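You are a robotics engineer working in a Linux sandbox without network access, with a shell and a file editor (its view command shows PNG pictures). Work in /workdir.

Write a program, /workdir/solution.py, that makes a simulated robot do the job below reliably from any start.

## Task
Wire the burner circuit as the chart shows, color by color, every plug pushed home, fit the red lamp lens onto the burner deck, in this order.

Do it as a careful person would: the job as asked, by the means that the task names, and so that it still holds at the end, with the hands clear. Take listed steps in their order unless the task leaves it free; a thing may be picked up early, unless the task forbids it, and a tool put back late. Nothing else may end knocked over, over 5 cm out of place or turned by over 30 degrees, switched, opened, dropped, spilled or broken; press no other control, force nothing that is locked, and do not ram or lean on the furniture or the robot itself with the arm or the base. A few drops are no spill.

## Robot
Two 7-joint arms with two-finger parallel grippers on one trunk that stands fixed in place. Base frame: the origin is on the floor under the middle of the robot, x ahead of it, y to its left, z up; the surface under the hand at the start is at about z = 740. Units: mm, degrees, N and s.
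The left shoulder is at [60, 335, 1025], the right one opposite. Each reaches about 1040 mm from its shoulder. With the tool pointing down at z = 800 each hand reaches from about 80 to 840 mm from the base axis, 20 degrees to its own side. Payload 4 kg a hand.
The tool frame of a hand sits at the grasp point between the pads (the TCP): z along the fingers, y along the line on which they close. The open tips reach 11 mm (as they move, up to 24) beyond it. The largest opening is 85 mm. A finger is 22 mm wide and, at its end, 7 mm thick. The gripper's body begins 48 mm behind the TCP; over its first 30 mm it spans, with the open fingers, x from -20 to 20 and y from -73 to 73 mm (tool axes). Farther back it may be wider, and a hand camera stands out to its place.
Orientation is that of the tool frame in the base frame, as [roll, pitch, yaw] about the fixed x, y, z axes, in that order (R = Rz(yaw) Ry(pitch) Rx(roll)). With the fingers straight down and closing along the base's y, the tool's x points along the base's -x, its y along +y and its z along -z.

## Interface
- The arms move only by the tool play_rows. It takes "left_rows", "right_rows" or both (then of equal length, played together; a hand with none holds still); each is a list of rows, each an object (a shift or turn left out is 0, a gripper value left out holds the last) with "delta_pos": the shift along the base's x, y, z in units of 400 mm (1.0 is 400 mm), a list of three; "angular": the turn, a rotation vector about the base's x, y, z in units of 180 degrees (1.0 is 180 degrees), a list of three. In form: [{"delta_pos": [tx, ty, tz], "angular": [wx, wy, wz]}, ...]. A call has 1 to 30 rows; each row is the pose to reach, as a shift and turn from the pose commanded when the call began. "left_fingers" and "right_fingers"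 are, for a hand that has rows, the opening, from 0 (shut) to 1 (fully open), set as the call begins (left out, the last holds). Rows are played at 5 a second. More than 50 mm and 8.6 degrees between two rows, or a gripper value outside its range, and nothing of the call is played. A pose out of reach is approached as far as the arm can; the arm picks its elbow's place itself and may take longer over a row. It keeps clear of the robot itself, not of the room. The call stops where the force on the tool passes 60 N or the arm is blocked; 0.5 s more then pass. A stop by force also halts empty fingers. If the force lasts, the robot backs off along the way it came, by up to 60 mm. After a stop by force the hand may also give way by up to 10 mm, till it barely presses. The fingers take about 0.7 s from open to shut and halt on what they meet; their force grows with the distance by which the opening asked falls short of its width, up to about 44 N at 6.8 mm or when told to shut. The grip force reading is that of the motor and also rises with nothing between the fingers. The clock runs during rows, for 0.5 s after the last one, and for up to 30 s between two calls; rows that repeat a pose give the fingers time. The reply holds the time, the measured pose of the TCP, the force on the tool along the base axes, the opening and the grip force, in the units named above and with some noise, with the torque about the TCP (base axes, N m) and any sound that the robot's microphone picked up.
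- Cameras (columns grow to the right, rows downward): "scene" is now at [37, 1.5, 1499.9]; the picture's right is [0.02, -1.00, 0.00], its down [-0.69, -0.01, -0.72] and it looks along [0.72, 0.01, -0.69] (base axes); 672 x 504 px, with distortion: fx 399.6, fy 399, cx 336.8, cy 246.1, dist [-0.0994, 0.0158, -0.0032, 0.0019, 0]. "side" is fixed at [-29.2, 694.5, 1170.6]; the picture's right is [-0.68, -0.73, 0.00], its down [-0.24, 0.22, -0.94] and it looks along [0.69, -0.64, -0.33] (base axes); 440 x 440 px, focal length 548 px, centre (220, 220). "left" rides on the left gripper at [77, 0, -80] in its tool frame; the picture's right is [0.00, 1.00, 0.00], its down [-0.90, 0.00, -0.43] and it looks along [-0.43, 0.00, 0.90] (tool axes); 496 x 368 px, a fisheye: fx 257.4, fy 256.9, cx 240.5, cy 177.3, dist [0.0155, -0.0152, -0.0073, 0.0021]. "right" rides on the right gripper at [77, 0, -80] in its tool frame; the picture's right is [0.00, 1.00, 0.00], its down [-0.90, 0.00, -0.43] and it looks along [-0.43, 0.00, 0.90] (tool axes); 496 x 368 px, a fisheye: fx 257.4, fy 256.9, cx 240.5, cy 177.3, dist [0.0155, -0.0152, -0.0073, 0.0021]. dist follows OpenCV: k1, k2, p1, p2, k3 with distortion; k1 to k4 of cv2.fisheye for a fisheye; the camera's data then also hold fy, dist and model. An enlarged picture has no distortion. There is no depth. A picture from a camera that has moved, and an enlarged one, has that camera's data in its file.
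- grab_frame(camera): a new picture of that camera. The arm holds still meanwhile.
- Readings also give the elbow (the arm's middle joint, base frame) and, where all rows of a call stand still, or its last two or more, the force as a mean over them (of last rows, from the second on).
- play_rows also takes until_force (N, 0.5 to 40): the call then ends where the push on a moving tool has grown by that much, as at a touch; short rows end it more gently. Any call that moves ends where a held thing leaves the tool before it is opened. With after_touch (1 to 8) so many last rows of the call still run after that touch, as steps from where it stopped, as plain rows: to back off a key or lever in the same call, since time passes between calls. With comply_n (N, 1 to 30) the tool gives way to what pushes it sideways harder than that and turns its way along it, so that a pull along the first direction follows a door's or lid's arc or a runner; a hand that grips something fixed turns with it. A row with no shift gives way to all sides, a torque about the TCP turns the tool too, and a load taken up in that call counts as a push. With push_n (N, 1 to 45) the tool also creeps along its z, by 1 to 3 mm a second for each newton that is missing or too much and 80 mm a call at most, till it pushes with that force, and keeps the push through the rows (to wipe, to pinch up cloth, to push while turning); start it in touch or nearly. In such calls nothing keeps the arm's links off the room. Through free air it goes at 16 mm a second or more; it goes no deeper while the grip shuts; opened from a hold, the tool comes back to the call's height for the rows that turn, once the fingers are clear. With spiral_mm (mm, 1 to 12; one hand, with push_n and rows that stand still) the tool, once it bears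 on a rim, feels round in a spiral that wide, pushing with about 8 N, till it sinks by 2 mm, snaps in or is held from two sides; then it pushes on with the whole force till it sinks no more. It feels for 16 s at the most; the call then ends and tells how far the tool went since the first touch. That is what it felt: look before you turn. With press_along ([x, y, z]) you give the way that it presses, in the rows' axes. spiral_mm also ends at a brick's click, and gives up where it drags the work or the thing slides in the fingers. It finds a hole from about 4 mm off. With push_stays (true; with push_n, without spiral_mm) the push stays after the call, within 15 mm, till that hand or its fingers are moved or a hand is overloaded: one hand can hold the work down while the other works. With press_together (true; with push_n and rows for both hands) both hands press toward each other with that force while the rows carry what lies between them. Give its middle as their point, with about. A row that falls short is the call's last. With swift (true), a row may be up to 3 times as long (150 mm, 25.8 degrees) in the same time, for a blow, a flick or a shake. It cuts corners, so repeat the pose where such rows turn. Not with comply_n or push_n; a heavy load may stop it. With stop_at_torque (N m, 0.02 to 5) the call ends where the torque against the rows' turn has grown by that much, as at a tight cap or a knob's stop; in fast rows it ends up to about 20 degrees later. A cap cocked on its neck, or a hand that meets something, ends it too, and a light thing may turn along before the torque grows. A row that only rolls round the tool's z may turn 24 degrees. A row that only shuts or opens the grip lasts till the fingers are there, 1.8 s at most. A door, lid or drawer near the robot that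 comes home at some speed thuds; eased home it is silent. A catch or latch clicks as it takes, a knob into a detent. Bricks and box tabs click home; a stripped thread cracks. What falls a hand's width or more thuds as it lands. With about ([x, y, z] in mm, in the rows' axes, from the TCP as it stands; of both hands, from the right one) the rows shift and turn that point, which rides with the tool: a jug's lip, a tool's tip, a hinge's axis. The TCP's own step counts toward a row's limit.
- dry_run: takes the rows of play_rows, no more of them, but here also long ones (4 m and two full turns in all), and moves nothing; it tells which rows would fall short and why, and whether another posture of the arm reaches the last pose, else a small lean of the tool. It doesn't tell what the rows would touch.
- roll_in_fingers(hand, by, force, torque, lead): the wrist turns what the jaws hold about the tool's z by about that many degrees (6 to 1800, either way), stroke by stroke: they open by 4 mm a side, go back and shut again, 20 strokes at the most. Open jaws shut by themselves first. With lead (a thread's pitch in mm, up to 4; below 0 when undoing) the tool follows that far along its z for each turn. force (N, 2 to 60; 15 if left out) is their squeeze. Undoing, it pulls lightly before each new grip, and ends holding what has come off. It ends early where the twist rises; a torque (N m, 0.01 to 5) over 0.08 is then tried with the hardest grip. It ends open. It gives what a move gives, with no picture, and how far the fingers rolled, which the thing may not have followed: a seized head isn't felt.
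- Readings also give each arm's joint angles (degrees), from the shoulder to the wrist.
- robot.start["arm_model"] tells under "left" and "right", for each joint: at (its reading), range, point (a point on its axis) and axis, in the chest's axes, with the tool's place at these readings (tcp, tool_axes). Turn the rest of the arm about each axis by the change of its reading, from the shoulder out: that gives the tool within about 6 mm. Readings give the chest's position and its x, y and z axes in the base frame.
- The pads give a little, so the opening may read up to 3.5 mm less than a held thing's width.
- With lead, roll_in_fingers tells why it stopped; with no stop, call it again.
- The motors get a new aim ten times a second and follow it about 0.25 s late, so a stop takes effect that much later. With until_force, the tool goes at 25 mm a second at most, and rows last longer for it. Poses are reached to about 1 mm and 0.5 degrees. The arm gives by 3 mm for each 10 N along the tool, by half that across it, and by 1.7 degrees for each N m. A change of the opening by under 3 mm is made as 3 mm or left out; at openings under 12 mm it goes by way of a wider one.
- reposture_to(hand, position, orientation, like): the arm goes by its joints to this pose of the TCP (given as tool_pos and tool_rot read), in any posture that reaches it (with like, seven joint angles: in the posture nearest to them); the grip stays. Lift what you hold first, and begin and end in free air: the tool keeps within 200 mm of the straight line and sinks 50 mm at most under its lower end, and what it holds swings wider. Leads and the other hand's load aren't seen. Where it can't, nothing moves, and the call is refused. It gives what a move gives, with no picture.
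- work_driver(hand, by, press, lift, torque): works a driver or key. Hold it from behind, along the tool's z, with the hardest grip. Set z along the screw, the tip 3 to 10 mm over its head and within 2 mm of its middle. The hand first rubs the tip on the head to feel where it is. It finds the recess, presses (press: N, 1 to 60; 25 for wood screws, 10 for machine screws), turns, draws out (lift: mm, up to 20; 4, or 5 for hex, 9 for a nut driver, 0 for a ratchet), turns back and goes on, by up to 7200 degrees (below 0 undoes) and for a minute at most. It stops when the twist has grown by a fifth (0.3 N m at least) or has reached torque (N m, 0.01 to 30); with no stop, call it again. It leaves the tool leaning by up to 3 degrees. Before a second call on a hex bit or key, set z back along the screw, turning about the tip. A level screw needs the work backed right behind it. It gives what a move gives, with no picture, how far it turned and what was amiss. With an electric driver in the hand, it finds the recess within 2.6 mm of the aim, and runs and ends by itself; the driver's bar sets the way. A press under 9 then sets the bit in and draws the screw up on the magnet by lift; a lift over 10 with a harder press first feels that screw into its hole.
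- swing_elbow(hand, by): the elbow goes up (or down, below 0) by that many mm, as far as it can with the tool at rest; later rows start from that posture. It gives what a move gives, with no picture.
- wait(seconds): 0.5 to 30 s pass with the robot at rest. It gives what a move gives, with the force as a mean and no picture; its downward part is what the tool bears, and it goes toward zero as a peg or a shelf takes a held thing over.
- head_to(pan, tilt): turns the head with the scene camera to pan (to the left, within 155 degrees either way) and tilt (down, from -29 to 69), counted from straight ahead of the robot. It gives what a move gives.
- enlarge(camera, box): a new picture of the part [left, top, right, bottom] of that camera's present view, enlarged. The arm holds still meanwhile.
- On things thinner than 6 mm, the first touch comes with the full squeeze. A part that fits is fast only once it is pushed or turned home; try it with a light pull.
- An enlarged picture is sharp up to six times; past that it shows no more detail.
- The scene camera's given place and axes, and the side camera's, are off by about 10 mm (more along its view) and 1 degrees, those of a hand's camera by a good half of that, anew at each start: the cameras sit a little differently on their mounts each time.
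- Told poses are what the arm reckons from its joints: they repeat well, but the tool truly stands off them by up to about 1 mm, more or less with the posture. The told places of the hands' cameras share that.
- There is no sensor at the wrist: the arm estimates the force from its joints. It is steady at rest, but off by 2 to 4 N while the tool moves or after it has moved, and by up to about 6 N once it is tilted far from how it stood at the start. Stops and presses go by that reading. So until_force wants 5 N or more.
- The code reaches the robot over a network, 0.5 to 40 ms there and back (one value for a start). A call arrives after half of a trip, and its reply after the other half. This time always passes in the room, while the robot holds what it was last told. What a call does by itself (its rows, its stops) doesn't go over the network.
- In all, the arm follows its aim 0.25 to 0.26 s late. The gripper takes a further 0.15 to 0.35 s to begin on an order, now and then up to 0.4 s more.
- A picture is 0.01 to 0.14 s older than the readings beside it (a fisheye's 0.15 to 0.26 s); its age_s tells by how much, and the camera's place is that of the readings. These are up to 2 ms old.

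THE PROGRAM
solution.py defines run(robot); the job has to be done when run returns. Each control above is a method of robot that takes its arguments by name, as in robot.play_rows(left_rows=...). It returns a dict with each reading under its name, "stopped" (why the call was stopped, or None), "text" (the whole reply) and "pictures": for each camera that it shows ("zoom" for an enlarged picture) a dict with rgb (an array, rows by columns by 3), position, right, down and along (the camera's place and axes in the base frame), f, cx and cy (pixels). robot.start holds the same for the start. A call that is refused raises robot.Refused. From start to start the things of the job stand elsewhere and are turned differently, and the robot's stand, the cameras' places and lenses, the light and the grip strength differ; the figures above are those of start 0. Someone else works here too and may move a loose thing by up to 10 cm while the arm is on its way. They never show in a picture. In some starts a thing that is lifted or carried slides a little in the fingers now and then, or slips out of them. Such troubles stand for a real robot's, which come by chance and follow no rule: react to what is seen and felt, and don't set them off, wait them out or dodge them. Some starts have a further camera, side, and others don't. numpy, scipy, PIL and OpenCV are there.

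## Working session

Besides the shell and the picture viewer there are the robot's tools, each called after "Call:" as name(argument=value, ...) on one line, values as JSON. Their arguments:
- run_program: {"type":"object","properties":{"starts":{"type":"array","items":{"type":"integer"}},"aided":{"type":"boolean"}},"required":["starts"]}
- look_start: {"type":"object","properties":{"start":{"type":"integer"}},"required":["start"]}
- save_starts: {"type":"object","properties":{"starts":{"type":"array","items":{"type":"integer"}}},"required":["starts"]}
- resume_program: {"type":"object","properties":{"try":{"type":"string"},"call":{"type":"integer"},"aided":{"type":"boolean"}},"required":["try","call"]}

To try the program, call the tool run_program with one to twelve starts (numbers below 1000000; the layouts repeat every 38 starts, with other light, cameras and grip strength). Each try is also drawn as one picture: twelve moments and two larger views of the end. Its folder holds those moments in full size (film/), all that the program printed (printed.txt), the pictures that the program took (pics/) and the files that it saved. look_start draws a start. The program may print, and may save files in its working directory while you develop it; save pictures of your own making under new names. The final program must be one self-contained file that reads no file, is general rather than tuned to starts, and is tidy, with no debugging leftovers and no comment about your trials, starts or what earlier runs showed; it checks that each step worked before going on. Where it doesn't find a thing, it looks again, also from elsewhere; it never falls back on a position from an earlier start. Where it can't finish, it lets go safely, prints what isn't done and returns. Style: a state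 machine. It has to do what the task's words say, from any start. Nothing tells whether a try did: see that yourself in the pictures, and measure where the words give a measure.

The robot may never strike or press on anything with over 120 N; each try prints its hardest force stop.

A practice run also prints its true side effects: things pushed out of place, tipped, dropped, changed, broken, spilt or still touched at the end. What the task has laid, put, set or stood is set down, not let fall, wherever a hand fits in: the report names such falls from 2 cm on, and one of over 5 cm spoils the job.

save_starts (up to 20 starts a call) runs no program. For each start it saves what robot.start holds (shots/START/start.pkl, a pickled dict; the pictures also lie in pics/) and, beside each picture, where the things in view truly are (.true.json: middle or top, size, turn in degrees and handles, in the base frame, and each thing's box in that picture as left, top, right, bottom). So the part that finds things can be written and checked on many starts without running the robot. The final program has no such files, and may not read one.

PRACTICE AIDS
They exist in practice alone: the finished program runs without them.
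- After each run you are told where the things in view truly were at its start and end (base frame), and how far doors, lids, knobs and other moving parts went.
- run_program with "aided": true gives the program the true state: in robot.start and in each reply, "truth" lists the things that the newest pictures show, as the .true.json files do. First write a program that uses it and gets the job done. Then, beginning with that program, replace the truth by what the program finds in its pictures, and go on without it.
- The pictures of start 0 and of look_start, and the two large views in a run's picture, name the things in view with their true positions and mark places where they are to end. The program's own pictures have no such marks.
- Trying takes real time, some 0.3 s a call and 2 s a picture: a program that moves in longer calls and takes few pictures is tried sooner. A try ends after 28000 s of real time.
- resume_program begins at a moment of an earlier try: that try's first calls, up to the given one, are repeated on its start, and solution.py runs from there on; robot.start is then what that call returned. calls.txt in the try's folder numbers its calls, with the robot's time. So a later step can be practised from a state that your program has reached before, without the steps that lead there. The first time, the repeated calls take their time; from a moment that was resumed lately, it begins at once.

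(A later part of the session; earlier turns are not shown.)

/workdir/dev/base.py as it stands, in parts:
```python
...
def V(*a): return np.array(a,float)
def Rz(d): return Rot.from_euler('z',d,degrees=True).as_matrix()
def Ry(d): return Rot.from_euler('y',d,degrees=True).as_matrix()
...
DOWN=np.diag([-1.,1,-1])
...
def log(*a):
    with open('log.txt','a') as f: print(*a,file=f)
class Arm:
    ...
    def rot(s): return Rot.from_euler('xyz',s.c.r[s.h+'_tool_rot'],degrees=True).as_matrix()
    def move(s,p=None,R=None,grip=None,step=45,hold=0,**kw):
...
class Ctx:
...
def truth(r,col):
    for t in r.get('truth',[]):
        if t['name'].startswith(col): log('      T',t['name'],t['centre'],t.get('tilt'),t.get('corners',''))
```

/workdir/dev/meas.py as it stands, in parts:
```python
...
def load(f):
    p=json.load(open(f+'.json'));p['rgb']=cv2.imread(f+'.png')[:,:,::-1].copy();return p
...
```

```bash
cd /workdir; cat > dev/kin.py <<'E'
import sys; sys.path.insert(0,'dev')
from base import *
class Kin:
    def __init__(s,st,h):
        m=st['arm_model'][h];s.at=np.array(m['at']);s.rng=np.array(m['range'])
        s.P=np.array(m['point'])+st['chest position'];s.A=np.array(m['axis']);s.A/=np.linalg.norm(s.A,axis=1)[:,None]
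        s.tcp=np.array(m['tcp'])+st['chest position'];s.T=np.array(m['tool_axes']).T
    def fk(s,q):
        R=np.eye(3);t=np.zeros(3);Ps=[];As=[]
        Rs=Rot.from_rotvec(s.A*np.radians(q-s.at)[:,None]).as_matrix()
        for i in range(7):
            Ps.append(R@s.P[i]+t);As.append(R@s.A[i])
            t=t+R@(s.P[i]-Rs[i]@s.P[i]);R=R@Rs[i]
        return R@s.tcp+t,R@s.T,np.array(Ps),np.array(As)
    def ik(s,p,R,q,elbow=None,n=60):
        q=np.array(q,float)
        for i in range(n):
            x,Rr,P,A=s.fk(q)
            e=np.r_[(p-x)/300,Rot.from_matrix(R@Rr.T).as_rotvec()]
            J=np.vstack([np.cross(A,x-P).T/300,A.T])
            Ji=J.T@np.linalg.inv(J@J.T+1e-4*np.eye(6))
            d=Ji@e
            if elbow is not None and i<n-8:
                Je=np.cross(A,P[3]-P).T/300;Je[:,3:]=0
                d+=(np.eye(7)-Ji@J)@Je.T@((elbow-P[3])/300)*.4
            d*=min(1,.3/max(1e-9,abs(d).max()))
            q+=np.degrees(d)
        return q,np.linalg.norm(e),P[3]
def ori(psi,tau): return Rz(psi-180)@Ry(tau)@DOWN
if __name__=='__main__':
    st=pickle.load(open('shots/0/start.pkl','rb'))
    K=Kin(st,'left')
    print(K.fk(np.array([70.7,51.5,53.0,113.3,69.8,-13.8,63.8]))[::2])
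    print(K.fk(np.array([-24.5,67.3,-21.3,74.4,-35.3,57.0,125.7]))[::2])
    print(K.fk(np.array([-20.0,66.3,-51.0,112.3,3.6,8.3,81.8]))[::2])
    for h,sg in(('left',1),('right',-1)):
      K=Kin(st,h)
      for tip in([647,80,800],[670,200*sg,800],[480,80,800],[647,-75*sg,800],[400,50*sg,1030]):
        print(h,tip)
        for psi in (200,180,150,120,90):
            ps=180+(psi-180)*sg
            R=ori(ps,-40);p=V(*tip)-R@V(-11,0,24)
            o=[]
            for el in([200,600*sg,1400],[200,900*sg,1100]):
                q,e,E=K.ik(p,R,K.at,V(*el));q=(q+180)%360-180
                o.append(f'{q.round(0)} {e:.2f} {E.round(0)}')
            print('  ',ps,*o)
E
python3 dev/kin.py | sed 's/\. / /g; s/\.\]/]/g'
```

```text
(array([594.4,  79.4, 827.7]), array([[  60 ,  330.1,  896.3],
       [  65.1,  331.9, 1024.7],
       [ 125.5,  178.6, 1155.7],
       [ 177.4,   18.9, 1282.6],
       [ 321.5,   58.4, 1137.2],
       [ 395.9,   80.7, 1065.2],
       [ 503.2,   80.1,  936.7]]))
(array([637.9, 231 , 764.5]), array([[  60 ,  330.1,  896.3],
       [  57.8,  335 , 1024.7],
       [ 231.7,  421.3, 1105.9],
       [ 410 ,  495.9, 1189.2],
       [ 554.7,  475.2, 1040.4],
       [ 627.5,  467.5,  963.9],
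       [ 633.1,  339.5,  856.1]]))
(array([459.6,  20.3, 768.7]), array([[  60 ,  330.1,  896.3],
       [  58.2,  335.2, 1024.7],
       [ 236.9,  407 , 1109.3],
       [ 417.5,  468.4, 1198.4],
       [ 446.1,  315.1, 1060 ],
       [ 460.8,  239.3,  987.5],
       [ 460.1,  120.8,  869.3]]))
left [647, 80, 800]
   200 [ 15  59 -45  95  95  67  54] 0.00 [ 407  245 1248] [  4  83 -83  94 119 101  64] 0.00 [ 476  314 1084]
   180 [  5  56 -47 106 110  55  61] 0.00 [ 406  309 1263] [ -7  83 -84 106 124  90  78] 0.00 [ 472  388 1086]
   150 [  -8   52  -42  111  -49  -25 -106] 0.00 [ 385  384 1287] [-23  83 -85 111 -58 -64 -68] 0.00 [ 439  504 1081]
   120 [ -21   58  -47   99   25   11 -144] 0.00 [ 389  464 1250] [-32  84 -85  98  91  45 171] 0.00 [ 409  560 1074]
   90 [-17  64 -40  74  -6  47 -89] 0.00 [ 419  444 1213] [ -27   85  -84   73   52   59 -126] 0.00 [ 429  529 1066]
left [670, 200, 800]
   200 [ -2  57 -48 105 104  62  55] 0.00 [ 408  350 1260] [-13  83 -84 104 122  97  70] 0.00 [ 463  436 1081]
   180 [ -13   54  -48  113  -61  -47 -116] 0.00 [ 389  412 1274] [-24  83 -85 113 -54 -83 -93] 0.00 [ 435  513 1081]
   150 [ -19   48  -31  112  -10  -10 -136] 0.00 [ 352  436 1309] [-40  84 -86 111 -64 -55 -52] 0.00 [ 373  607 1076]
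   120 [ -32   58  -43   94   -5   21 -104] 0.00 [ 357  525 1251] [ -44   85  -85   93   75   46 -164] 0.00 [ 352  629 1071]
   90 [-24  66 -36  66  -9  59 -79] 0.00 [ 405  493 1202] [ -35   86  -84   65   46   68 -111] 0.00 [ 397  579 1063]
left [480, 80, 800]
   200 [ 27  52 -45 117  91  72  29] 0.00 [ 354  187 1289] [ 14  79 -81 116 105 112  33] 0.00 [ 463  244 1111]
   180 [ 18  50 -48 130 110  66  32] 0.00 [ 366  237 1298] [  5  79 -82 130 115 105  47] 0.00 [ 471  302 1113]
   150 [  -5   51  -52  139  -39  -52 -129] 0.00 [ 382  364 1293] [-16  81 -85 139 -52 -84 -99] 0.00 [ 456  452 1100]
   120 [ -22   49  -46  131   -3  -15 -121] 0.00 [ 349  454 1304] [-36  83 -86 130 -65 -51 -46] 0.00 [ 390  585 1084]
   90 [-27  55 -48 111  -6  22 -88] 0.00 [ 362  493 1269] [ -39   84  -86  110   69   46 -154] 0.00 [ 379  599 1077]
left [647, -75, 800]
   200 [ 35  66 -39  67  83  71  66] 0.00 [ 377  117 1201] [ 25  84 -80  66 118  98  70] 0.00 [ 442  162 1077]
   180 [ 26  61 -42  84  95  58  69] 0.00 [ 392  177 1233] [ 15  83 -82  84 121  89  79] 0.00 [ 466  235 1084]
   150 [  40   48    5   98  -11   -5 -177] 0.00 [ 303  133 1306] [  34   48   -3   97  -50   -8 -134] 0.00 [ 321  158 1306]
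   120 [ -0  60 -43  90  54  11 174] 0.00 [ 421  339 1241] [-11  84 -84  89  99  46 156] 0.00 [ 467  424 1075]
   90 [  -1   67  -41   66   -2   42 -103] 0.00 [ 446  341 1193] [  -9   85  -83   66   57   54 -136] 0.00 [ 472  408 1065]
left [400, 50, 1030]
   200 [ 26  26 -61 103  60  86  55] 0.00 [ 225  259 1405] [ 20  37 -80 103  68 100  49] 0.00 [ 296  257 1366]
   180 [  4  23 -82 115  67  75  67] 0.00 [ 219  330 1414] [  4  33 -93 115  73  88  62] 0.00 [ 286  327 1380]
   150 [ 85  -8  32 128  43  27 125] 0.00 [  61  387 1442] [151 -41  61 129  77  71  91] 0.00 [ 299  454 1348]
   120 [  36   -4   14  125  -45   33 -108] 0.00 [  44  349 1445] [ 111  -23   70  127   15   24 -167] 0.00 [ 127  476 1414]
   90 [ -46   38  -89  109    8   45 -128] 0.00 [ 229  524 1358] [ -39   63 -112  109   48   61 -167] 0.00 [ 341  576 1220]
right [647, 80, 800]
   160 [ 36  66 -38  66  83  72  66] 0.00 [ 376 -113 1199] [ 26  84 -80  65 118  98  70] 0.00 [ 440 -157 1077]
   180 [ 26  61 -42  83  95  58  70] 0.00 [ 391 -173 1232] [ 15  83 -81  83 121  89  80] 0.00 [ 465 -230 1083]
   210 [ 11  59 -45  96 110  35  87] 0.00 [ 412 -271 1248] [ -0  83 -83  95 122  68 106] 0.00 [ 477 -343 1082]
   240 [ -0  61 -45  89  59  13 170] 0.00 [ 424 -340 1235] [-11  84 -84  89  99  46 156] 0.00 [ 468 -419 1075]
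   270 [  -0   67  -41   66   -1   42 -104] 0.00 [ 446 -337 1192] [  -9   85  -83   65   57   54 -137] 0.00 [ 472 -404 1065]
right [670, -200, 800]
   160 [ -2  57 -48 105 104  62  55] 0.00 [ 408 -351 1260] [-13  83 -84 104 122  97  70] 0.00 [ 463 -436 1081]
   180 [-13  55 -49 113 119  48  64] 0.00 [ 390 -415 1271] [-24  83 -85 113 126  83  87] 0.00 [ 435 -512 1081]
   210 [ -18   47  -30  112   -4  -10 -142] 0.00 [ 352 -430 1311] [-40  84 -86 111 116  55 128] 0.00 [ 373 -607 1076]
   240 [ -33   59  -44   94   -3   21 -107] 0.00 [ 357 -528 1248] [ -44   85  -85   93   75   46 -164] 0.00 [ 352 -629 1071]
   270 [-24  66 -36  66  -9  59 -79] 0.00 [ 405 -493 1202] [ -35   86  -84   65   46   68 -111] 0.00 [ 397 -579 1063]
right [480, 80, 800]
   160 [ 46  58 -37  88  78  74  44] 0.00 [ 311  -80 1252] [ 32  80 -78  87 106 108  44] 0.00 [ 414 -118 1105]
   180 [ 39  54 -40 104  93  64  46] 0.00 [ 326 -124 1278] [ 25  79 -79 103 113 101  54] 0.00 [ 439 -169 1113]
   210 [ 21  52 -46 119 121  50  55] 0.00 [ 368 -217 1289] [  8  80 -82 119 124  85  78] 0.00 [ 470 -280 1107]
   240 [   7   49  -41  119  -29  -19 -116] 0.00 [ 375 -299 1302] [ -9  82 -84 119 -60 -57 -62] 0.00 [ 468 -408 1091]
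   270 [  -7   59  -51  103   16   15 -125] 0.00 [ 415 -378 1246] [ -16   83  -84  102   81   43 -174] 0.00 [ 458 -455 1079]
right [647, 75, 800]
   160 [ 35  66 -39  67  83  71  66] 0.00 [ 377 -117 1201] [ 25  84 -80  67 118  98  70] 0.00 [ 442 -162 1077]
   180 [ 26  61 -42  84  95  58  69] 0.00 [ 392 -177 1233] [ 15  83 -82  84 121  89  79] 0.00 [ 466 -235 1084]
   210 [ 10  58 -46  96 111  35  86] 0.00 [ 412 -275 1249] [ -1  83 -83  96 122  68 106] 0.00 [ 477 -348 1082]
   240 [ -1  60 -45  90  59  13 170] 0.00 [ 424 -344 1236] [-11  84 -84  89  99  46 156] 0.00 [ 467 -424 1075]
   270 [  -1   67  -41   66   -1   42 -103] 0.00 [ 446 -341 1193] [  -9   85  -83   66   57   54 -136] 0.00 [ 472 -408 1065]
right [400, -50, 1030]
   160 [ 26  26 -62 103  60  86  55] 0.00 [ 225 -259 1405] [ 20  37 -80 103  68 100  49] 0.00 [ 296 -257 1366]
   180 [  4  23 -82 115  67  75  67] 0.00 [ 219 -330 1414] [  4  33 -93 115  73  88  62] 0.00 [ 286 -327 1380]
   210 [ 73  -7  22 128  39  25 129] 0.00 [  51 -380 1443] [ -24   41 -114  126   79   71   91] 0.00 [ 300 -454 1348]
   240 [ -51   37 -108  124   51   35  158] 0.00 [ 205 -534 1363] [ -39   55 -119  124   71   59  139] 0.00 [ 318 -556 1269]
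   270 [ -46   39  -89  109    9   45 -128] 0.00 [ 229 -525 1357] [ -39   63 -112  109   48   61 -167] 0.00 [ 341 -576 1220]
```

```bash
cd /workdir; cat dev/base.py > solution.py; cat >> solution.py <<'E'
def ori(psi,tau): return Rz(psi-180)@Ry(tau)@DOWN
SOCK=dict(sL1=(24,147.4,777),sL2=(-21,147.4,777),wL1=(-1.6,84.7,781),wL2=(-34.9,84.7,781),wP=(-1.6,57.3,781),wH1=(-1.6,29.9,781),wH2=(-34.9,29.9,781),lP=(56.2,31.8,777),eH1=(19.1,-27.1,777),eH2=(-14.3,-27.1,777))
def go(A,p,psi,tau,step=30,**kw):
    p=np.array(p,float);ps0,t0=A.ang;p0=A.p
    n=max(1,int(np.ceil(max(np.linalg.norm(p-p0)/step,np.hypot(psi-ps0,tau-t0)/6))))
    rows=[]
    for k in range(1,n+1):
        f=k/n;R=ori(ps0+(psi-ps0)*f,t0+(tau-t0)*f)
        rows.append((p0+(p-p0)*f,R))
    rows+=[rows[-1]]*kw.pop('hold',0)
    g=kw.pop('grip',None)
    for i in range(0,len(rows),20):
        ch=rows[i:i+20]
        a={A.h+'_rows':[{'delta_pos':list((q-A.p)/400),'angular':list(Rot.from_matrix(R@A.R.T).as_rotvec()/np.pi)} for q,R in ch]}
        if g is not None:a[A.h+'_fingers']=g/85
        r=A.c.r=A.c.robot.play_rows(**a,**kw);A.p,A.R=ch[-1]
        ex={k:v for k,v in r.items() if k not in A.c.robot.start and 'allow' not in k and 'mean force' not in k}
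        log(A.h,'go',A.p,psi,tau,'at',A.pos,r[A.h+'_joint angles'],r[A.h+'_elbow'],ex)
        if ex.keys()-{'heard'}: raise RuntimeError('short')
    A.ang=(psi,tau)
def run(robot):
    c=Ctx(robot);L,Rr=c.L,c.R;L.ang=Rr.ang=(180,0)
    C1=V(-11,0,24.2)
    def things(col):
        T={}
        for cam in('scene','side'):
            for t in robot.grab_frame(camera=cam)['truth']: T[t['name']+str(t['centre'])]=t
        T=list(T.values())
        return [t for t in T if t['name']==col+' bullet plug'],[t for t in T if t['name']==col+' wire'][0]
    def look():
        robot.enlarge(camera='side',box=[60,110,340,390])
    go(L,[400,330,1000],180,0,grip=28);go(Rr,[400,-330,1000],180,0,grip=28)
    D=V(648,-5,0)
    for col,sl,sr,pl,pr in(('black','sL1','wL1',160,220),('red','sL2','wL2',160,220),('orange','wP','lP',190,230),('yellow','wH1','eH1',180,220),('blue','wH2','eH2',175,220)):
        log('=====',col)
        P,W=things(col);P.sort(key=lambda t:t['centre'][0]);m=V(*P[0]['centre'])
        A,B=(L,Rr) if m[1]>D[1] else (Rr,L);sg=1 if A is L else -1
        L.psi,Rr.psi=pl,pr;L.s,Rr.s=D+SOCK[sl],D+SOCK[sr]
        e=min((V(*k) for k in W['corners']),key=lambda k:np.linalg.norm(k-m))
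        a=m-e;a[2]=0;a/=np.linalg.norm(a);S=m+a*10.5;S[2]=745.5
        psi=np.degrees(np.arctan2(a[1],a[0]))%360
        R=ori(psi,50);p=S-a*16.5+V(0,0,-4.5)-R@C1
        go(A,p+V(0,0,120),psi,50,grip=28);go(A,p+V(0,0,15),psi,50,hold=1)
        A.move(p,step=5,hold=1);A.move(grip=0,hold=4)
        A.St=A.R.T@(S-A.p);A.tau=-40
        A.move(p+V(0,0,250),step=25)
        go(A,V(D[0]-200,D[1]+50+sg*40,1050),A.psi,-40,hold=10)
        B.tau=-35
        for k in range(2):
            P,W=things(col);P.sort(key=lambda t:t['centre'][2]);log(P[0]);c.r=robot.wait(seconds=1)
        S=V(*P[0]['centre'])-V(0,0,10.5)
        R=ori(B.psi,B.tau);lean=V(np.cos(np.radians(B.psi)),np.sin(np.radians(B.psi)),0)
        p=S+lean*6+V(0,0,4)-R@V(11,0,24.2)
        go(B,p+lean*80+V(0,0,60),B.psi,B.tau,grip=40);go(B,p+lean*35+V(0,0,20),B.psi,B.tau,hold=2)
        robot.enlarge(camera=B.h,box=[150,120,330,300]);look()
        B.move(p,step=10,hold=2)
        B.move(grip=0,hold=4);B.St=B.R.T@(S-B.p)
        robot.enlarge(camera=B.h,box=[150,120,330,300]);look()
        truth(robot.grab_frame(camera='scene'),col)
        def tgt(H,q): return q-H.R@H.St
        mid=V(D[0]-200,D[1]+50,900)
        rows={}
        def both(ql,qr):
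            d={H:tgt(H,q)-H.p for H,q in((L,ql),(Rr,qr))};n=int(max(np.linalg.norm(v) for v in d.values())/20)+1
            r=c.r=robot.play_rows(**{H.h+'_rows':[{'delta_pos':list(d[H]*min(k,n)/n/400)} for k in range(1,n+2)] for H in d})
            for H in d:H.p=H.p+d[H];log('both',H.h,H.p,H.pos,r[H.h+'_joint angles'],r[H.h+'_elbow'],r['stopped'])
        both(mid+V(0,70,0),mid-V(0,70,0));look()
        robot.grab_frame(camera='left');robot.grab_frame(camera='right')
        F,G=(L,Rr) if col in('black','red') else (Rr,L)
        off=V(-30,140*(1 if G is L else -1),70)
        q={F:F.s+V(0,0,110),G:F.s+V(0,0,60)+off};both(q[L],q[Rr])
        q={F:F.s+V(0,0,18),G:F.s+off};both(q[L],q[Rr])
        for H in(F,G):
            if H is G:
                H.move(tgt(H,H.s+V(0,0,70)),step=20);H.move(tgt(H,H.s+V(0,0,18)),step=15,hold=1)
            robot.enlarge(camera=H.h,box=[150,120,330,300]);look()
            H.move(tgt(H,H.s+V(0,0,14)),step=2)
            r=H.move(hold=3,push_n=22,spiral_mm=6,press_along=[0,0,-1]);log('shoulder',H.pos+H.rot@H.St-H.s)
            H.p=H.pos
            H.move(grip=20,hold=3)
            H.move(H.p-H.R[:,2]*70,step=15)
            H.move(H.p+V(-60,(1 if H is L else -1)*150,80),step=30)
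        go(L,[400,330,1000],180,0,grip=28);go(Rr,[400,-330,1000],180,0,grip=28)
        truth(robot.enlarge(camera='scene',box=[250,200,420,330]),col)
E
```

```text
(no output)
```

Call:
run_program(starts=[0], aided=true)

```text
start 0: the program crashed; ended at 7 s after 5 calls; force stops 0; side effects: none; picture: runs/008_start0/film.png
truly, at the start (base frame, mm): black wire middle [826.0, 325.0, 743.0]; black bullet plug middle [778.0, 247.0, 745.0], turned 157.0 degrees; black bullet plug middle [820.0, 234.0, 745.0], turned -13.0 degrees; red wire middle [657.0, 303.0, 743.0]; red bullet plug middle [639.0, 214.0, 745.0], turned 179.0 degrees; red bullet plug middle [683.0, 216.0, 745.0], turned 12.0 degrees; orange wire middle [504.0, 259.0, 743.0]; orange bullet plug middle [437.0, 197.0, 745.0], turned -26.0 degrees; orange bullet plug middle [474.0, 173.0, 745.0], turned -30.0 degrees; yellow wire middle [729.0, -335.0, 743.0]; yellow bullet plug middle [690.0, -252.0, 745.0], turned 15.0 degrees; yellow bullet plug middle [733.0, -243.0, 745.0], turned 15.0 degrees; blue wire middle [611.0, -397.0, 743.0]; blue bullet plug middle [578.0, -312.0, 745.0], turned 171.0 degrees; blue bullet plug middle [621.0, -307.0, 745.0], turned 19.0 degrees; burner deck middle [648.0, -5.0, 764.0], turned -90.0 degrees
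truly, at the end (base frame, mm): black wire middle [826.0, 325.0, 743.0]; black bullet plug middle [778.0, 247.0, 745.0], turned 157.0 degrees; black bullet plug middle [820.0, 234.0, 745.0], turned -13.0 degrees; red wire middle [657.0, 303.0, 743.0]; red bullet plug middle [639.0, 214.0, 745.0], turned 179.0 degrees; red bullet plug middle [683.0, 216.0, 745.0], turned 12.0 degrees; orange wire middle [504.0, 259.0, 743.0]; orange bullet plug middle [437.0, 197.0, 745.0], turned -26.0 degrees; orange bullet plug middle [474.0, 173.0, 745.0], turned -30.0 degrees; yellow wire middle [729.0, -335.0, 743.0]; yellow bullet plug middle [690.0, -252.0, 745.0], turned 15.0 degrees; yellow bullet plug middle [733.0, -243.0, 745.0], turned 15.0 degrees; blue wire middle [611.0, -397.0, 743.0]; blue bullet plug middle [578.0, -312.0, 745.0], turned 171.0 degrees; blue bullet plug middle [621.0, -307.0, 745.0], turned 19.0 degrees; burner deck middle [648.0, -5.0, 764.0], turned -90.0 degrees
Traceback (most recent call last):
  File "solution.py", line 88, in run
    go(A,p+V(0,0,120),psi,50,grip=28);go(A,p+V(0,0,15),psi,50,hold=1)
    ~~^^^^^^^^^^^^^^^^^^^^^^^^^^^^^^^
  File "solution.py", line 64, in go
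    if ex.keys()-{'heard'}: raise RuntimeError('short')
                            ^^^^^^^^^^^^^^^^^^^^^^^^^^^
RuntimeError: short
```

```bash
cd /workdir; d=$(ls -d runs/*|tail -1); grep -v "^left to\|^right to" $d/log.txt | cut -c1-230 | head -90
```

```text
left go [ 400.  330. 1000.] 180 0 at [399.6 330.2 999.8] [-21.5, 8.9, -24.3, 106.7, 3.8, 65.3, 175.9] [116.0, 359.0, 1441.1] {}
right go [ 400. -330. 1000.] 180 0 at [ 399.9 -329.7 1000.2] [-47.7, 14.5, -57.8, 106.2, 13.2, 66.3, 165.5] [121.1, -410.1, 1434.1] {}
===== black
left go [783.  263.7 885. ] 253.30075576600638 50 at [658.9 284.9 921.3] [-9.6, 73.7, -29.7, 12.5, 1.5, 117.2, 125.8] [455.8, 403.9, 1146.1] {'left hand out of reach, approached as far as the arm can': 'row 11 (row 11: joint 6 at 
```

```bash
cd /workdir; cat > dev/k2.py <<'E'
import sys; sys.path.insert(0,'dev')
from kin import *
import json
st=pickle.load(open('shots/0/start.pkl','rb'))
K=Kin(st,'left')
def follow(q,p1,R1,n=20):
    p0,R0=K.fk(q)[:2];w=Rot.from_matrix(R1@R0.T).as_rotvec()
    for k in range(1,n+1): q,e,E=K.ik(p0+(p1-p0)*k/n,Rot.from_rotvec(w*k/n).as_matrix()@R0,q,n=4)
    return q
R2=ori(180,-40)
print('min-norm check')
q=V(18.7,17.2,-9.7,99.3,38.3,32.6,125.9)
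for p,t in(([594.4,129.9,931],[40.7,25.8,13.8,113.2,64.4,14.0,90.2]),([594.4,79.9,871],[55.5,37.0,27.5,111.6,76.5,7.0,67.9]),([594.4,79.9,828],[70.7,51.5,53.0,113.3,69.8,-13.8,63.8])):
    print(follow(q,V(*p),R2),t);q=V(*t)
print(follow(V(-24.6,52.8,-21.5,73.3,-35.2,68.0,114.8),V(620,150,1050),R2),[18.7,17.2,-9.7,99.3,38.3,32.6,125.9])
print(follow(K.at,V(460,60,850),ori(270,0)),[27.8,36.3,-9.5,95.3,7.7,49.1,49.1])
print(follow(V(32.3,44.3,-8.8,93.1,9.3,43.2,44.9),V(460,20,791),ori(270,30)),[-3.5,49.3,-37.6,109.2,-0.9,16.5,70.8])
print('nearest plug wrist distance, vertical tool')
o=[]
for s in range(38):
    T={}
    for c in('scene','left','right','side'):
        for t in json.load(open(f'shots/{s}/pics/000_{c}.true.json'))['things']: T[t['name']+str(t['centre'])]=t
    for col,sg in(('black',1),('yellow',-1)):
        d=[np.linalg.norm(V(*t['centre'])+V(0,0,19+310)-V(60,335*sg,1025)) for t in T.values() if t['name']==col+' bullet plug']
        if d and min(d)>690:o.append((s,col,int(min(d))))
print(o)
for tip in([450,80,1060],[450,80,830],[300,80,1060],[300,80,830],[647,80,800],[670,200,800],[480,120,800],[647,-75,800]):
    print(tip)
    for psi in (190,160,140,120):
        R=ori(psi,-30);p=V(*tip)-R@V(0,0,24);o=[]
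        for el in([250,700,1300],[250,900,1000]):
            q,e,E=K.ik(p,R,V(0,70,-70,100,100,60,90),V(*el),n=100);q=(q+180)%360-180
            o.append(f'{q.round(0)} {E.round(0)}')
        print('  ',psi,*o)
E
python3 dev/k2.py | sed 's/\. / /g; s/\.\]/]/g'
```

```text
min-norm check
[ 38.9  25.7  11.1 113.1  67.2  15.4  87.7] [40.7, 25.8, 13.8, 113.2, 64.4, 14.0, 90.2]
[ 56.4  37.3  28.6 111.5  74.2   6.6  69.8] [55.5, 37.0, 27.5, 111.6, 76.5, 7.0, 67.9]
[ 70.1  50.8  51.6 113.2  68.6 -12.3  65.5] [70.7, 51.5, 53.0, 113.3, 69.8, -13.8, 63.8]
[ 20.4  17.2  -7.7  99.4  38.1  32.4 126 ] [18.7, 17.2, -9.7, 99.3, 38.3, 32.6, 125.9]
[28.1 36.3 -9  95.1  7  49.2 50.1] [27.8, 36.3, -9.5, 95.3, 7.7, 49.1, 49.1]
[ -3.6  49.4 -37.7 109   -1   16.9  70.7] [-3.5, 49.3, -37.6, 109.2, -0.9, 16.5, 70.8]
nearest plug wrist distance, vertical tool
[(0, 'black', 725), (5, 'black', 744), (6, 'yellow', 712), (10, 'black', 721), (15, 'black', 717), (17, 'black', 728), (17, 'yellow', 705), (18, 'yellow', 703), (22, 'yellow', 709), (26, 'black', 763), (28, 'yellow', 717), (30, 'yellow', 693), (32, 'yellow', 703), (34, 'black', 741), (36, 'yellow', 744)]
[450, 80, 1060]
   190 [ -5  36 -93  98  65  92  78] [ 299  364 1369] [  -2   47 -105   98   74  106   72] [ 365  353 1314]
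   160 [ -25   39 -108  106   66   78  108] [ 292  451 1354] [ -18   50 -116  106   74   93  102] [ 360  440 1299]
   140 [ -34   44 -111  107   61   70  134] [ 290  500 1334] [ -25   55 -120  107   71   86  126] [ 361  490 1272]
   120 [ -38   47 -110  103   52   66  164] [ 291  528 1316] [ -30   60 -121  103   65   82  152] [ 366  520 1243]
[450, 80, 830]
   190 [  7  53 -70 120  88  76  47] [ 390  297 1284] [  5  76 -94 120  98 107  48] [ 466  308 1132]
   160 [ -8  53 -76 130 101  63  72] [ 388  389 1282] [ -8  76 -97 130 104  93  78] [ 461  403 1130]
   140 [-20  55 -78 131 103  50  99] [ 378  457 1270] [ -19   79 -100  131  104   81  105] [ 444  477 1114]
   120 [-29  57 -78 126  91  38 136] [ 363  506 1258] [ -27   81 -101  126   97   71  137] [ 423  533 1093]
[300, 80, 1060]
   190 [  -1   24 -100  108   51   92   62] [ 223  346 1413] [   2   29 -104  108   54   98   57] [ 262  335 1394]
   160 [ -28   29 -125  117   54   80   90] [ 228  436 1396] [ -22   33 -125  117   57   85   86] [ 261  427 1382]
   140 [ -39   36 -132  120   53   72  113] [ 240  494 1369] [ -32   40 -132  120   57   79  108] [ 278  483 1351]
   120 [ -44   42 -131  120   49   67  141] [ 250  537 1339] [ -36   48 -133  120   54   75  134] [ 301  525 1310]
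[300, 80, 830]
   190 [ 31  41 -62 132  76  69  23] [ 297  197 1346] [ 25  63 -87 132  80  99  16] [ 402  183 1221]
   160 [ 18  40 -71 146  95  62  38] [ 315  259 1352] [ 15  59 -90 146  91  88  38] [ 408  248 1247]
   140 [  1  44 -79 151 107  56  58] [ 345  337 1334] [  2  62 -96 151  99  81  62] [ 429  333 1227]
   120 [-18  49 -84 149 110  45  91] [ 357  437 1303] [ -15   69 -102  149  100   72   97] [ 436  442 1178]
[647, 80, 800]
   190 [  0  65 -65  92  95  70  77] [ 438  338 1210] [ -3  85 -94  92 115  97  84] [ 478  364 1064]
   160 [-12  64 -67  99  97  52 107] [ 425  417 1215] [-15  86 -95  99 113  81 114] [ 462  449 1060]
   140 [-18  64 -67  97  86  41 139] [ 415  457 1212] [-21  87 -95  97 104  71 141] [ 448  492 1056]
   120 [ -21   66  -65   90   62   38 -177] [ 412  475 1204] [-24  87 -96  90  91  66 173] [ 439  511 1052]
[670, 200, 800]
   190 [-16  64 -67  99  99  65  84] [ 418  446 1214] [-19  86 -95  99 116  94  92] [ 452  479 1058]
   160 [-28  64 -68 102  95  46 120] [ 386  514 1217] [-30  87 -97 102 110  77 127] [ 416  554 1051]
   140 [-33  64 -66  97  76  37 160] [ 372  540 1214] [-35  88 -97  97  99  69 157] [ 396  582 1046]
   120 [ -33   65  -63   87   48   39 -154] [ 374  545 1205] [ -36   88  -97   87   84   67 -171] [ 392  588 1044]
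[480, 120, 800]
   190 [ -0  58 -69 123  97  75  48] [ 413  340 1254] [ -3  82 -94 123 105 108  53] [ 475  362 1088]
   160 [-16  58 -73 131 109  61  76] [ 399  435 1251] [-17  83 -96 131 111  92  86] [ 455  462 1083]
   140 [-27  59 -74 130 108  46 104] [ 377  499 1244] [-27  85 -97 130 108  79 114] [ 426  532 1071]
   120 [-33  60 -73 124  91  34 145] [ 357  538 1238] [-34  86 -98 124  98  69 147] [ 399  577 1058]
[647, -75, 800]
   190 [ 22  69 -58  67  88  73  82] [ 424  190 1182] [ 18  85 -92  67 116  96  86] [ 461  209 1065]
   160 [ 10  66 -62  81  91  56 106] [ 439  272 1198] [  6  85 -93  81 114  82 111] [ 478  295 1065]
   140 [  3  67 -63  82  84  46 133] [ 444  317 1197] [ -0  86 -93  82 107  72 135] [ 479  343 1062]
   120 [ -1  68 -63  78  66  41 171] [ 447  344 1189] [ -4  86 -94  78  95  65 165] [ 478  370 1059]
```

```bash
cd /workdir; cat > dev/t2.py <<'E'
import numpy as np, cv2, pickle
from scipy.spatial.transform import Rotation as Rot
np.set_printoptions(suppress=True,precision=1)
def log(*a):
    with open('log.txt','a') as f: print(*a,file=f)
def V(*a): return np.array(a,float)
def turn(ax,d): return Rot.from_euler(ax,d,degrees=True).as_matrix()
DOWN=np.diag([-1.,1,-1])
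def ori(psi,tau,rho=0): return turn('z',psi-180)@turn('y',tau)@turn('x',rho)@DOWN
def az(psi): return V(np.cos(np.radians(psi)),np.sin(np.radians(psi)),0)
UP=V(0,0,1)
class Kin:
    def __init__(s,st,h):
        m=st['arm_model'][h];s.at=np.array(m['at']);s.rng=np.array(m['range'])
        s.P=np.array(m['point'])+st['chest position'];s.A=np.array(m['axis']);s.A/=np.linalg.norm(s.A,axis=1)[:,None]
        s.tcp=np.array(m['tcp'])+st['chest position'];s.T=np.array(m['tool_axes']).T
    def fk(s,q):
        R=np.eye(3);t=np.zeros(3);Ps=[];As=[]
        Rs=Rot.from_rotvec(s.A*np.radians(q-s.at)[:,None]).as_matrix()
        for i in range(7):
            Ps.append(R@s.P[i]+t);As.append(R@s.A[i])
            t=t+R@(s.P[i]-Rs[i]@s.P[i]);R=R@Rs[i]
        return R@s.tcp+t,R@s.T,np.array(Ps),np.array(As)
    def ik(s,p,R,q,elbow=None,n=80):
        q=np.array(q,float)
        for i in range(n):
            x,Rr,P,A=s.fk(q)
            e=np.r_[(p-x)/300,Rot.from_matrix(R@Rr.T).as_rotvec()]
            J=np.vstack([np.cross(A,x-P).T/300,A.T])
            Ji=J.T@np.linalg.inv(J@J.T+1e-4*np.eye(6))
            d=Ji@e
            if elbow is not None and i<n-8:
                Je=np.cross(A,P[3]-P).T/300;Je[:,3:]=0
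                d+=(np.eye(7)-Ji@J)@Je.T@((elbow-P[3])/300)*.4
            d*=min(1,.3/max(1e-9,abs(d).max()))
            q+=np.degrees(d)
        return q
class Ctx: pass
c=Ctx()
class Arm:
    def __init__(s,h):
        s.h=h;s.sg=1 if h=='left' else -1;s.p=s.pos;s.R=s.rot;s.K=Kin(c.robot.start,h);s.psi=180-40*s.sg
    @property
    def pos(s): return np.array(c.r[s.h+'_tool_pos'],float)
    @property
    def rot(s): return turn('xyz',c.r[s.h+'_tool_rot'])
    def after(s,p,R,tag):
        r=c.r
        ex={k:str(v)[:150] for k,v in r.items() if k not in c.robot.start and 'allow' not in k and 'mean force' not in k}
        s.p,s.R=p,R
        if r['stopped'] or np.linalg.norm(s.pos-p)>3: s.p,s.R=s.pos,s.rot
        log(r['clock'],s.h,tag,p,'err',s.pos-p,'F',r[s.h+'_ft_force'],'w',r[s.h+'_grip_width'],np.round(r[s.h+'_joint angles']).astype(int),ex or '')
    def move(s,p=None,R=None,**kw): return play({s:(p,R)},**kw)
    def repost(s,p,R,elbow=(250,850,1150),seed=(0,70,-70,100,100,60,90)):
        q=s.K.ik(p,R,V(*seed),V(*elbow)*[1,s.sg,1])
        c.r=c.robot.reposture_to(hand=s.h,position=list(p),orientation=list(Rot.from_matrix(R).as_euler('xyz',degrees=True)),like=list(q))
        s.after(p,R,'repost %s'%q.round())
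def play(goals,step=40,hold=0,grip=None,**kw):
    G={A:(A.p if p is None else p,A.R if R is None else R) for A,(p,R) in goals.items()}
    D={A:(p-A.p,Rot.from_matrix(R@A.R.T).as_rotvec(degrees=True)) for A,(p,R) in G.items()}
    n=max(1,max(int(np.ceil(max(np.linalg.norm(d)/step,np.linalg.norm(w)/8))) for d,w in D.values()))
    a={}
    for A,(d,w) in D.items():
        a[A.h+'_rows']=[{'delta_pos':list(d*min(k,n)/n/400),'angular':list(w*min(k,n)/n/180)} for k in range(1,n+1+hold)]
        if grip is not None:a[A.h+'_fingers']=grip/85
    c.r=c.robot.play_rows(**a,**kw)
    for A,(p,R) in G.items():A.after(p,R,'move')
    return c.r
SOCK=dict(sL1=(24,147.4,777),sL2=(-21,147.4,777),wL1=(-1.6,84.7,781),wL2=(-34.9,84.7,781),wP=(-1.6,57.3,781),wH1=(-1.6,29.9,781),wH2=(-34.9,29.9,781),lP=(56.2,31.8,777),eH1=(19.1,-27.1,777),eH2=(-14.3,-27.1,777))
def run(robot):
    c.robot=robot;c.r=robot.start;L,Rr=Arm('left'),Arm('right')
    shots=[]
    def pic(cam,box=None,tag=''):
        r=robot.enlarge(camera=cam,box=box) if box else robot.grab_frame(camera=cam)
        shots.append((tag,cam,list(r['pictures'].values())[0],r['truth'],{A.h:(A.pos,A.rot) for A in(L,Rr)}))
        return r['truth']
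    def plugs(T,col): return [t for t in T if t['name']==col+' bullet plug']
    def look(): robot.enlarge(camera='side',box=[60,60,400,400])
    D=V(*[t for t in robot.start['truth'] if t['name']=='burner deck'][0]['centre'])*[1,1,0]
    TAU=-30
    def park(A): A.repost(V(430,300*A.sg,1000),ori(A.psi,TAU))
    def grab(A,B,col):
        c.r=robot.wait(seconds=2)
        R=ori(B.psi,TAU);lean=az(B.psi);side=np.cross(UP,lean)
        E=A.p+A.R@V(0,0,22)-az(A.psi)*55-UP*225
        def pose(S): return S+lean*5+UP*5-R@V(11,0,24.2)
        B.move(pose(E)+lean*110+UP*80+side*30*-B.sg,R,grip=85,hold=1)
        for k in range(2):
            T=pic(B.h,[110,50,370,300],'hang '+col);P=sorted(plugs(T,col),key=lambda t:t['centre'][2]);log('HANG',P[0]['centre'],P[0]['tilt'],'rel',V(*P[0]['centre'])-UP*10-E,c.r['clock'])
            if k==0:pic('scene',[236,180,436,400],'hang '+col);pic(A.h,None,'hang '+col);look();c.r=robot.wait(seconds=.7)
        S=V(*P[0]['centre'])-UP*10
        B.move(pose(S)+lean*45+UP*10,hold=1)
        T=pic(B.h,[150,110,330,290],'hang '+col);P=sorted(plugs(T,col),key=lambda t:t['centre'][2]);log('HANG',P[0]['centre'],P[0]['tilt'])
        S=V(*P[0]['centre'])-UP*10
        B.move(grip=30,hold=2)
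        B.move(pose(S),step=12,hold=1)
        B.move(grip=0,hold=3);B.St=B.R.T@(S-B.p)
        T=pic(B.h,[150,110,330,290],'held '+col);P=sorted(plugs(T,col),key=lambda t:t['centre'][2]);log('HELD',P[0]['centre'],P[0]['tilt']);look()
    def tgt(H,q,R=None): return q-(H.R if R is None else R)@H.St
    try:
      park(L);park(Rr);robot.head_to(pan=0,tilt=55)
      for col,sl,sr,pl,pr in(('black','sL1','wL1',145,220),('red','sL2','wL2',145,220),('orange','wP','lP',190,220),('yellow','wH1','eH1',180,220),('blue','wH2','eH2',175,220)):
        log('=====',col)
        T=pic('scene',None,'find')+robot.start['truth']
        W=[t for t in T if t['name']==col+' wire'][0];m=V(*W['centre'])
        A,B=(L,Rr) if m[1]>D[1] else (Rr,L);sg=A.sg
        A.repost(V(min(m[0],700),m[1]-sg*60,900),ori(180+90*sg,0),(200,500,1500),(0,50,-20,90,0,60,60))
        T=pic(A.h,[110,50,370,300],'table '+col);W=[t for t in T if t['name']==col+' wire'][0]
        P=sorted(plugs(T,col),key=lambda t:t['centre'][0]);m=V(*P[0]['centre'])
        e=min((V(*k) for k in W['corners']),key=lambda k:np.linalg.norm(k-m))
        a=m-e;a[2]=0;a/=np.linalg.norm(a);S=m+a*10.5;S[2]=745.5
        psi=np.degrees(np.arctan2(a[1],a[0]))%360
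        R=ori(psi,0,0 if m[0]<740 else 0)
        if m[0]>740:R=Rot.from_rotvec(a*np.radians(6)*sg).as_matrix()@R
        log('tool z',R[:,2]*10)
        p=S-a*12-R@V(0,0,24.2-(4.3 if m[0]<740 else 3.2))
        A.move(p+UP*25,R,grip=22,hold=1);pic(A.h,[150,110,330,290],'table '+col)
        A.move(p,step=6,hold=1);A.move(grip=0,hold=3)
        A.move(p+UP*60,step=20)
        A.move(V(min(p[0],620),p[1],1040),step=30)
        H=V(max(D[0]-200,350),D[1]+40,0)
        def high(A): R=ori(A.psi,TAU);return H+az(A.psi)*55+UP*1045-R@V(0,0,22),R
        A.repost(*high(A))
        grab(A,B,col)
        play({A:(A.p+V(0,50*sg,-100),None),B:(B.p+V(0,-70*sg,110),None)},step=25)
        play({A:(H+V(0,70*sg,880)-A.R@V(0,0,22),None),B:high(B)},step=25,hold=1);look()
        A.move(grip=45,hold=2)
        A.move(A.p-A.R[:,2]*50+az(A.psi)*50,step=25)
        grab(B,A,col)
        L.s,Rr.s=D+SOCK[sl],D+SOCK[sr];RR={L:ori(pl,TAU),Rr:ori(pr,TAU)}
        def both(q,**kw): play({X:(tgt(X,q[X],RR[X]),RR[X]) for X in q},step=25,**kw)
        play({B:(B.p+V(0,-50*sg,-80),None),A:(A.p+V(0,70*sg,110),None)},step=25)
        both({L:H+V(0,80,930),Rr:H+V(0,-80,930)},hold=1);look()
        pic('left',[110,50,370,300],'both '+col);log(plugs(pic('right',[110,50,370,300],'both '+col),col),[X.pos+X.rot@X.St for X in(L,Rr)])
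        F,G=(L,Rr) if col in('black','red') else (Rr,L)
        off=V(-30,150*G.sg,80)
        both({F:F.s+V(-20,0,130),G:F.s+V(-20,0,50)+off})
        both({F:F.s+V(0,0,22),G:F.s+off},hold=1)
        for X in(F,G):
            if X is G:
                X.move(tgt(X,X.s+V(-40,0,100)),step=20);X.move(tgt(X,X.s+V(0,0,22)),step=15,hold=1)
            pic(X.h,[150,110,330,290],'socket '+col);look()
            r=X.move(hold=3,push_n=22,spiral_mm=6,press_along=[0,0,-1]);log('shoulder',X.pos+X.rot@X.St-X.s)
            X.move(grip=20,hold=2)
            X.move(X.p-X.R[:,2]*50+az(pl if X is L else pr)*50,step=15)
            X.move(X.p+V(-60,X.sg*150,100),step=30)
        park(L);park(Rr)
        T=pic('scene',[250,100,420,260],'done');log([(t['centre'],t['tilt']) for t in plugs(T,col)]);look()
    finally: pickle.dump(shots,open('shots.pkl','wb'))
E
cp dev/t2.py solution.py
```

```text
(no output)
```

Call:
run_program(starts=[0], aided=true)

```text
start 0: the program ran to its end; ended at 510 s after 353 calls; force stops 0; side effects: none; picture: runs/009_start0/film.png
truly, at the start (base frame, mm): black wire middle [826.0, 325.0, 743.0]; black bullet plug middle [778.0, 247.0, 745.0], turned 157.0 degrees; black bullet plug middle [820.0, 234.0, 745.0], turned -13.0 degrees; red wire middle [657.0, 303.0, 743.0]; red bullet plug middle [639.0, 214.0, 745.0], turned 179.0 degrees; red bullet plug middle [683.0, 216.0, 745.0], turned 12.0 degrees; orange wire middle [504.0, 259.0, 743.0]; orange bullet plug middle [437.0, 197.0, 745.0], turned -26.0 degrees; orange bullet plug middle [474.0, 173.0, 745.0], turned -30.0 degrees; yellow wire middle [729.0, -335.0, 743.0]; yellow bullet plug middle [690.0, -252.0, 745.0], turned 15.0 degrees; yellow bullet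 plug middle [733.0, -243.0, 745.0], turned 15.0 degrees; blue wire middle [611.0, -397.0, 743.0]; blue bullet plug middle [578.0, -312.0, 745.0], turned 171.0 degrees; blue bullet plug middle [621.0, -307.0, 745.0], turned 19.0 degrees; burner deck middle [648.0, -5.0, 764.0], turned -90.0 degrees
truly, at the end (base frame, mm): black wire middle [685.0, 144.0, 786.0]; black bullet plug middle [643.0, 253.0, 754.0], turned -130.0 degrees; black bullet plug middle [649.0, 82.0, 799.0], turned 111.0 degrees; red wire middle [660.0, 97.0, 817.0]; red bullet plug middle [630.0, 144.0, 797.0], turned -138.0 degrees; red bullet plug middle [614.0, 82.0, 798.0], turned 106.0 degrees; orange wire middle [706.0, 74.0, 818.0]; orange bullet plug middle [648.0, 55.0, 801.0], turned -91.0 degrees; orange bullet plug middle [707.0, 27.0, 792.0], turned 110.0 degrees; yellow wire middle [693.0, 41.0, 803.0]; yellow bullet plug middle [654.0, -30.0, 785.0], turned -152.0 degrees; yellow bullet plug middle [649.0, 26.0, 800.0], turned 114.0 degrees; blue wire middle [670.0, 35.0, 812.0]; blue bullet plug middle [635.0, -35.0, 789.0], turned -115.0 degrees; blue bullet plug middle [614.0, 25.0, 791.0], turned 103.0 degrees; burner deck middle [648.0, -5.0, 764.0], turned -90.0 degrees
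```

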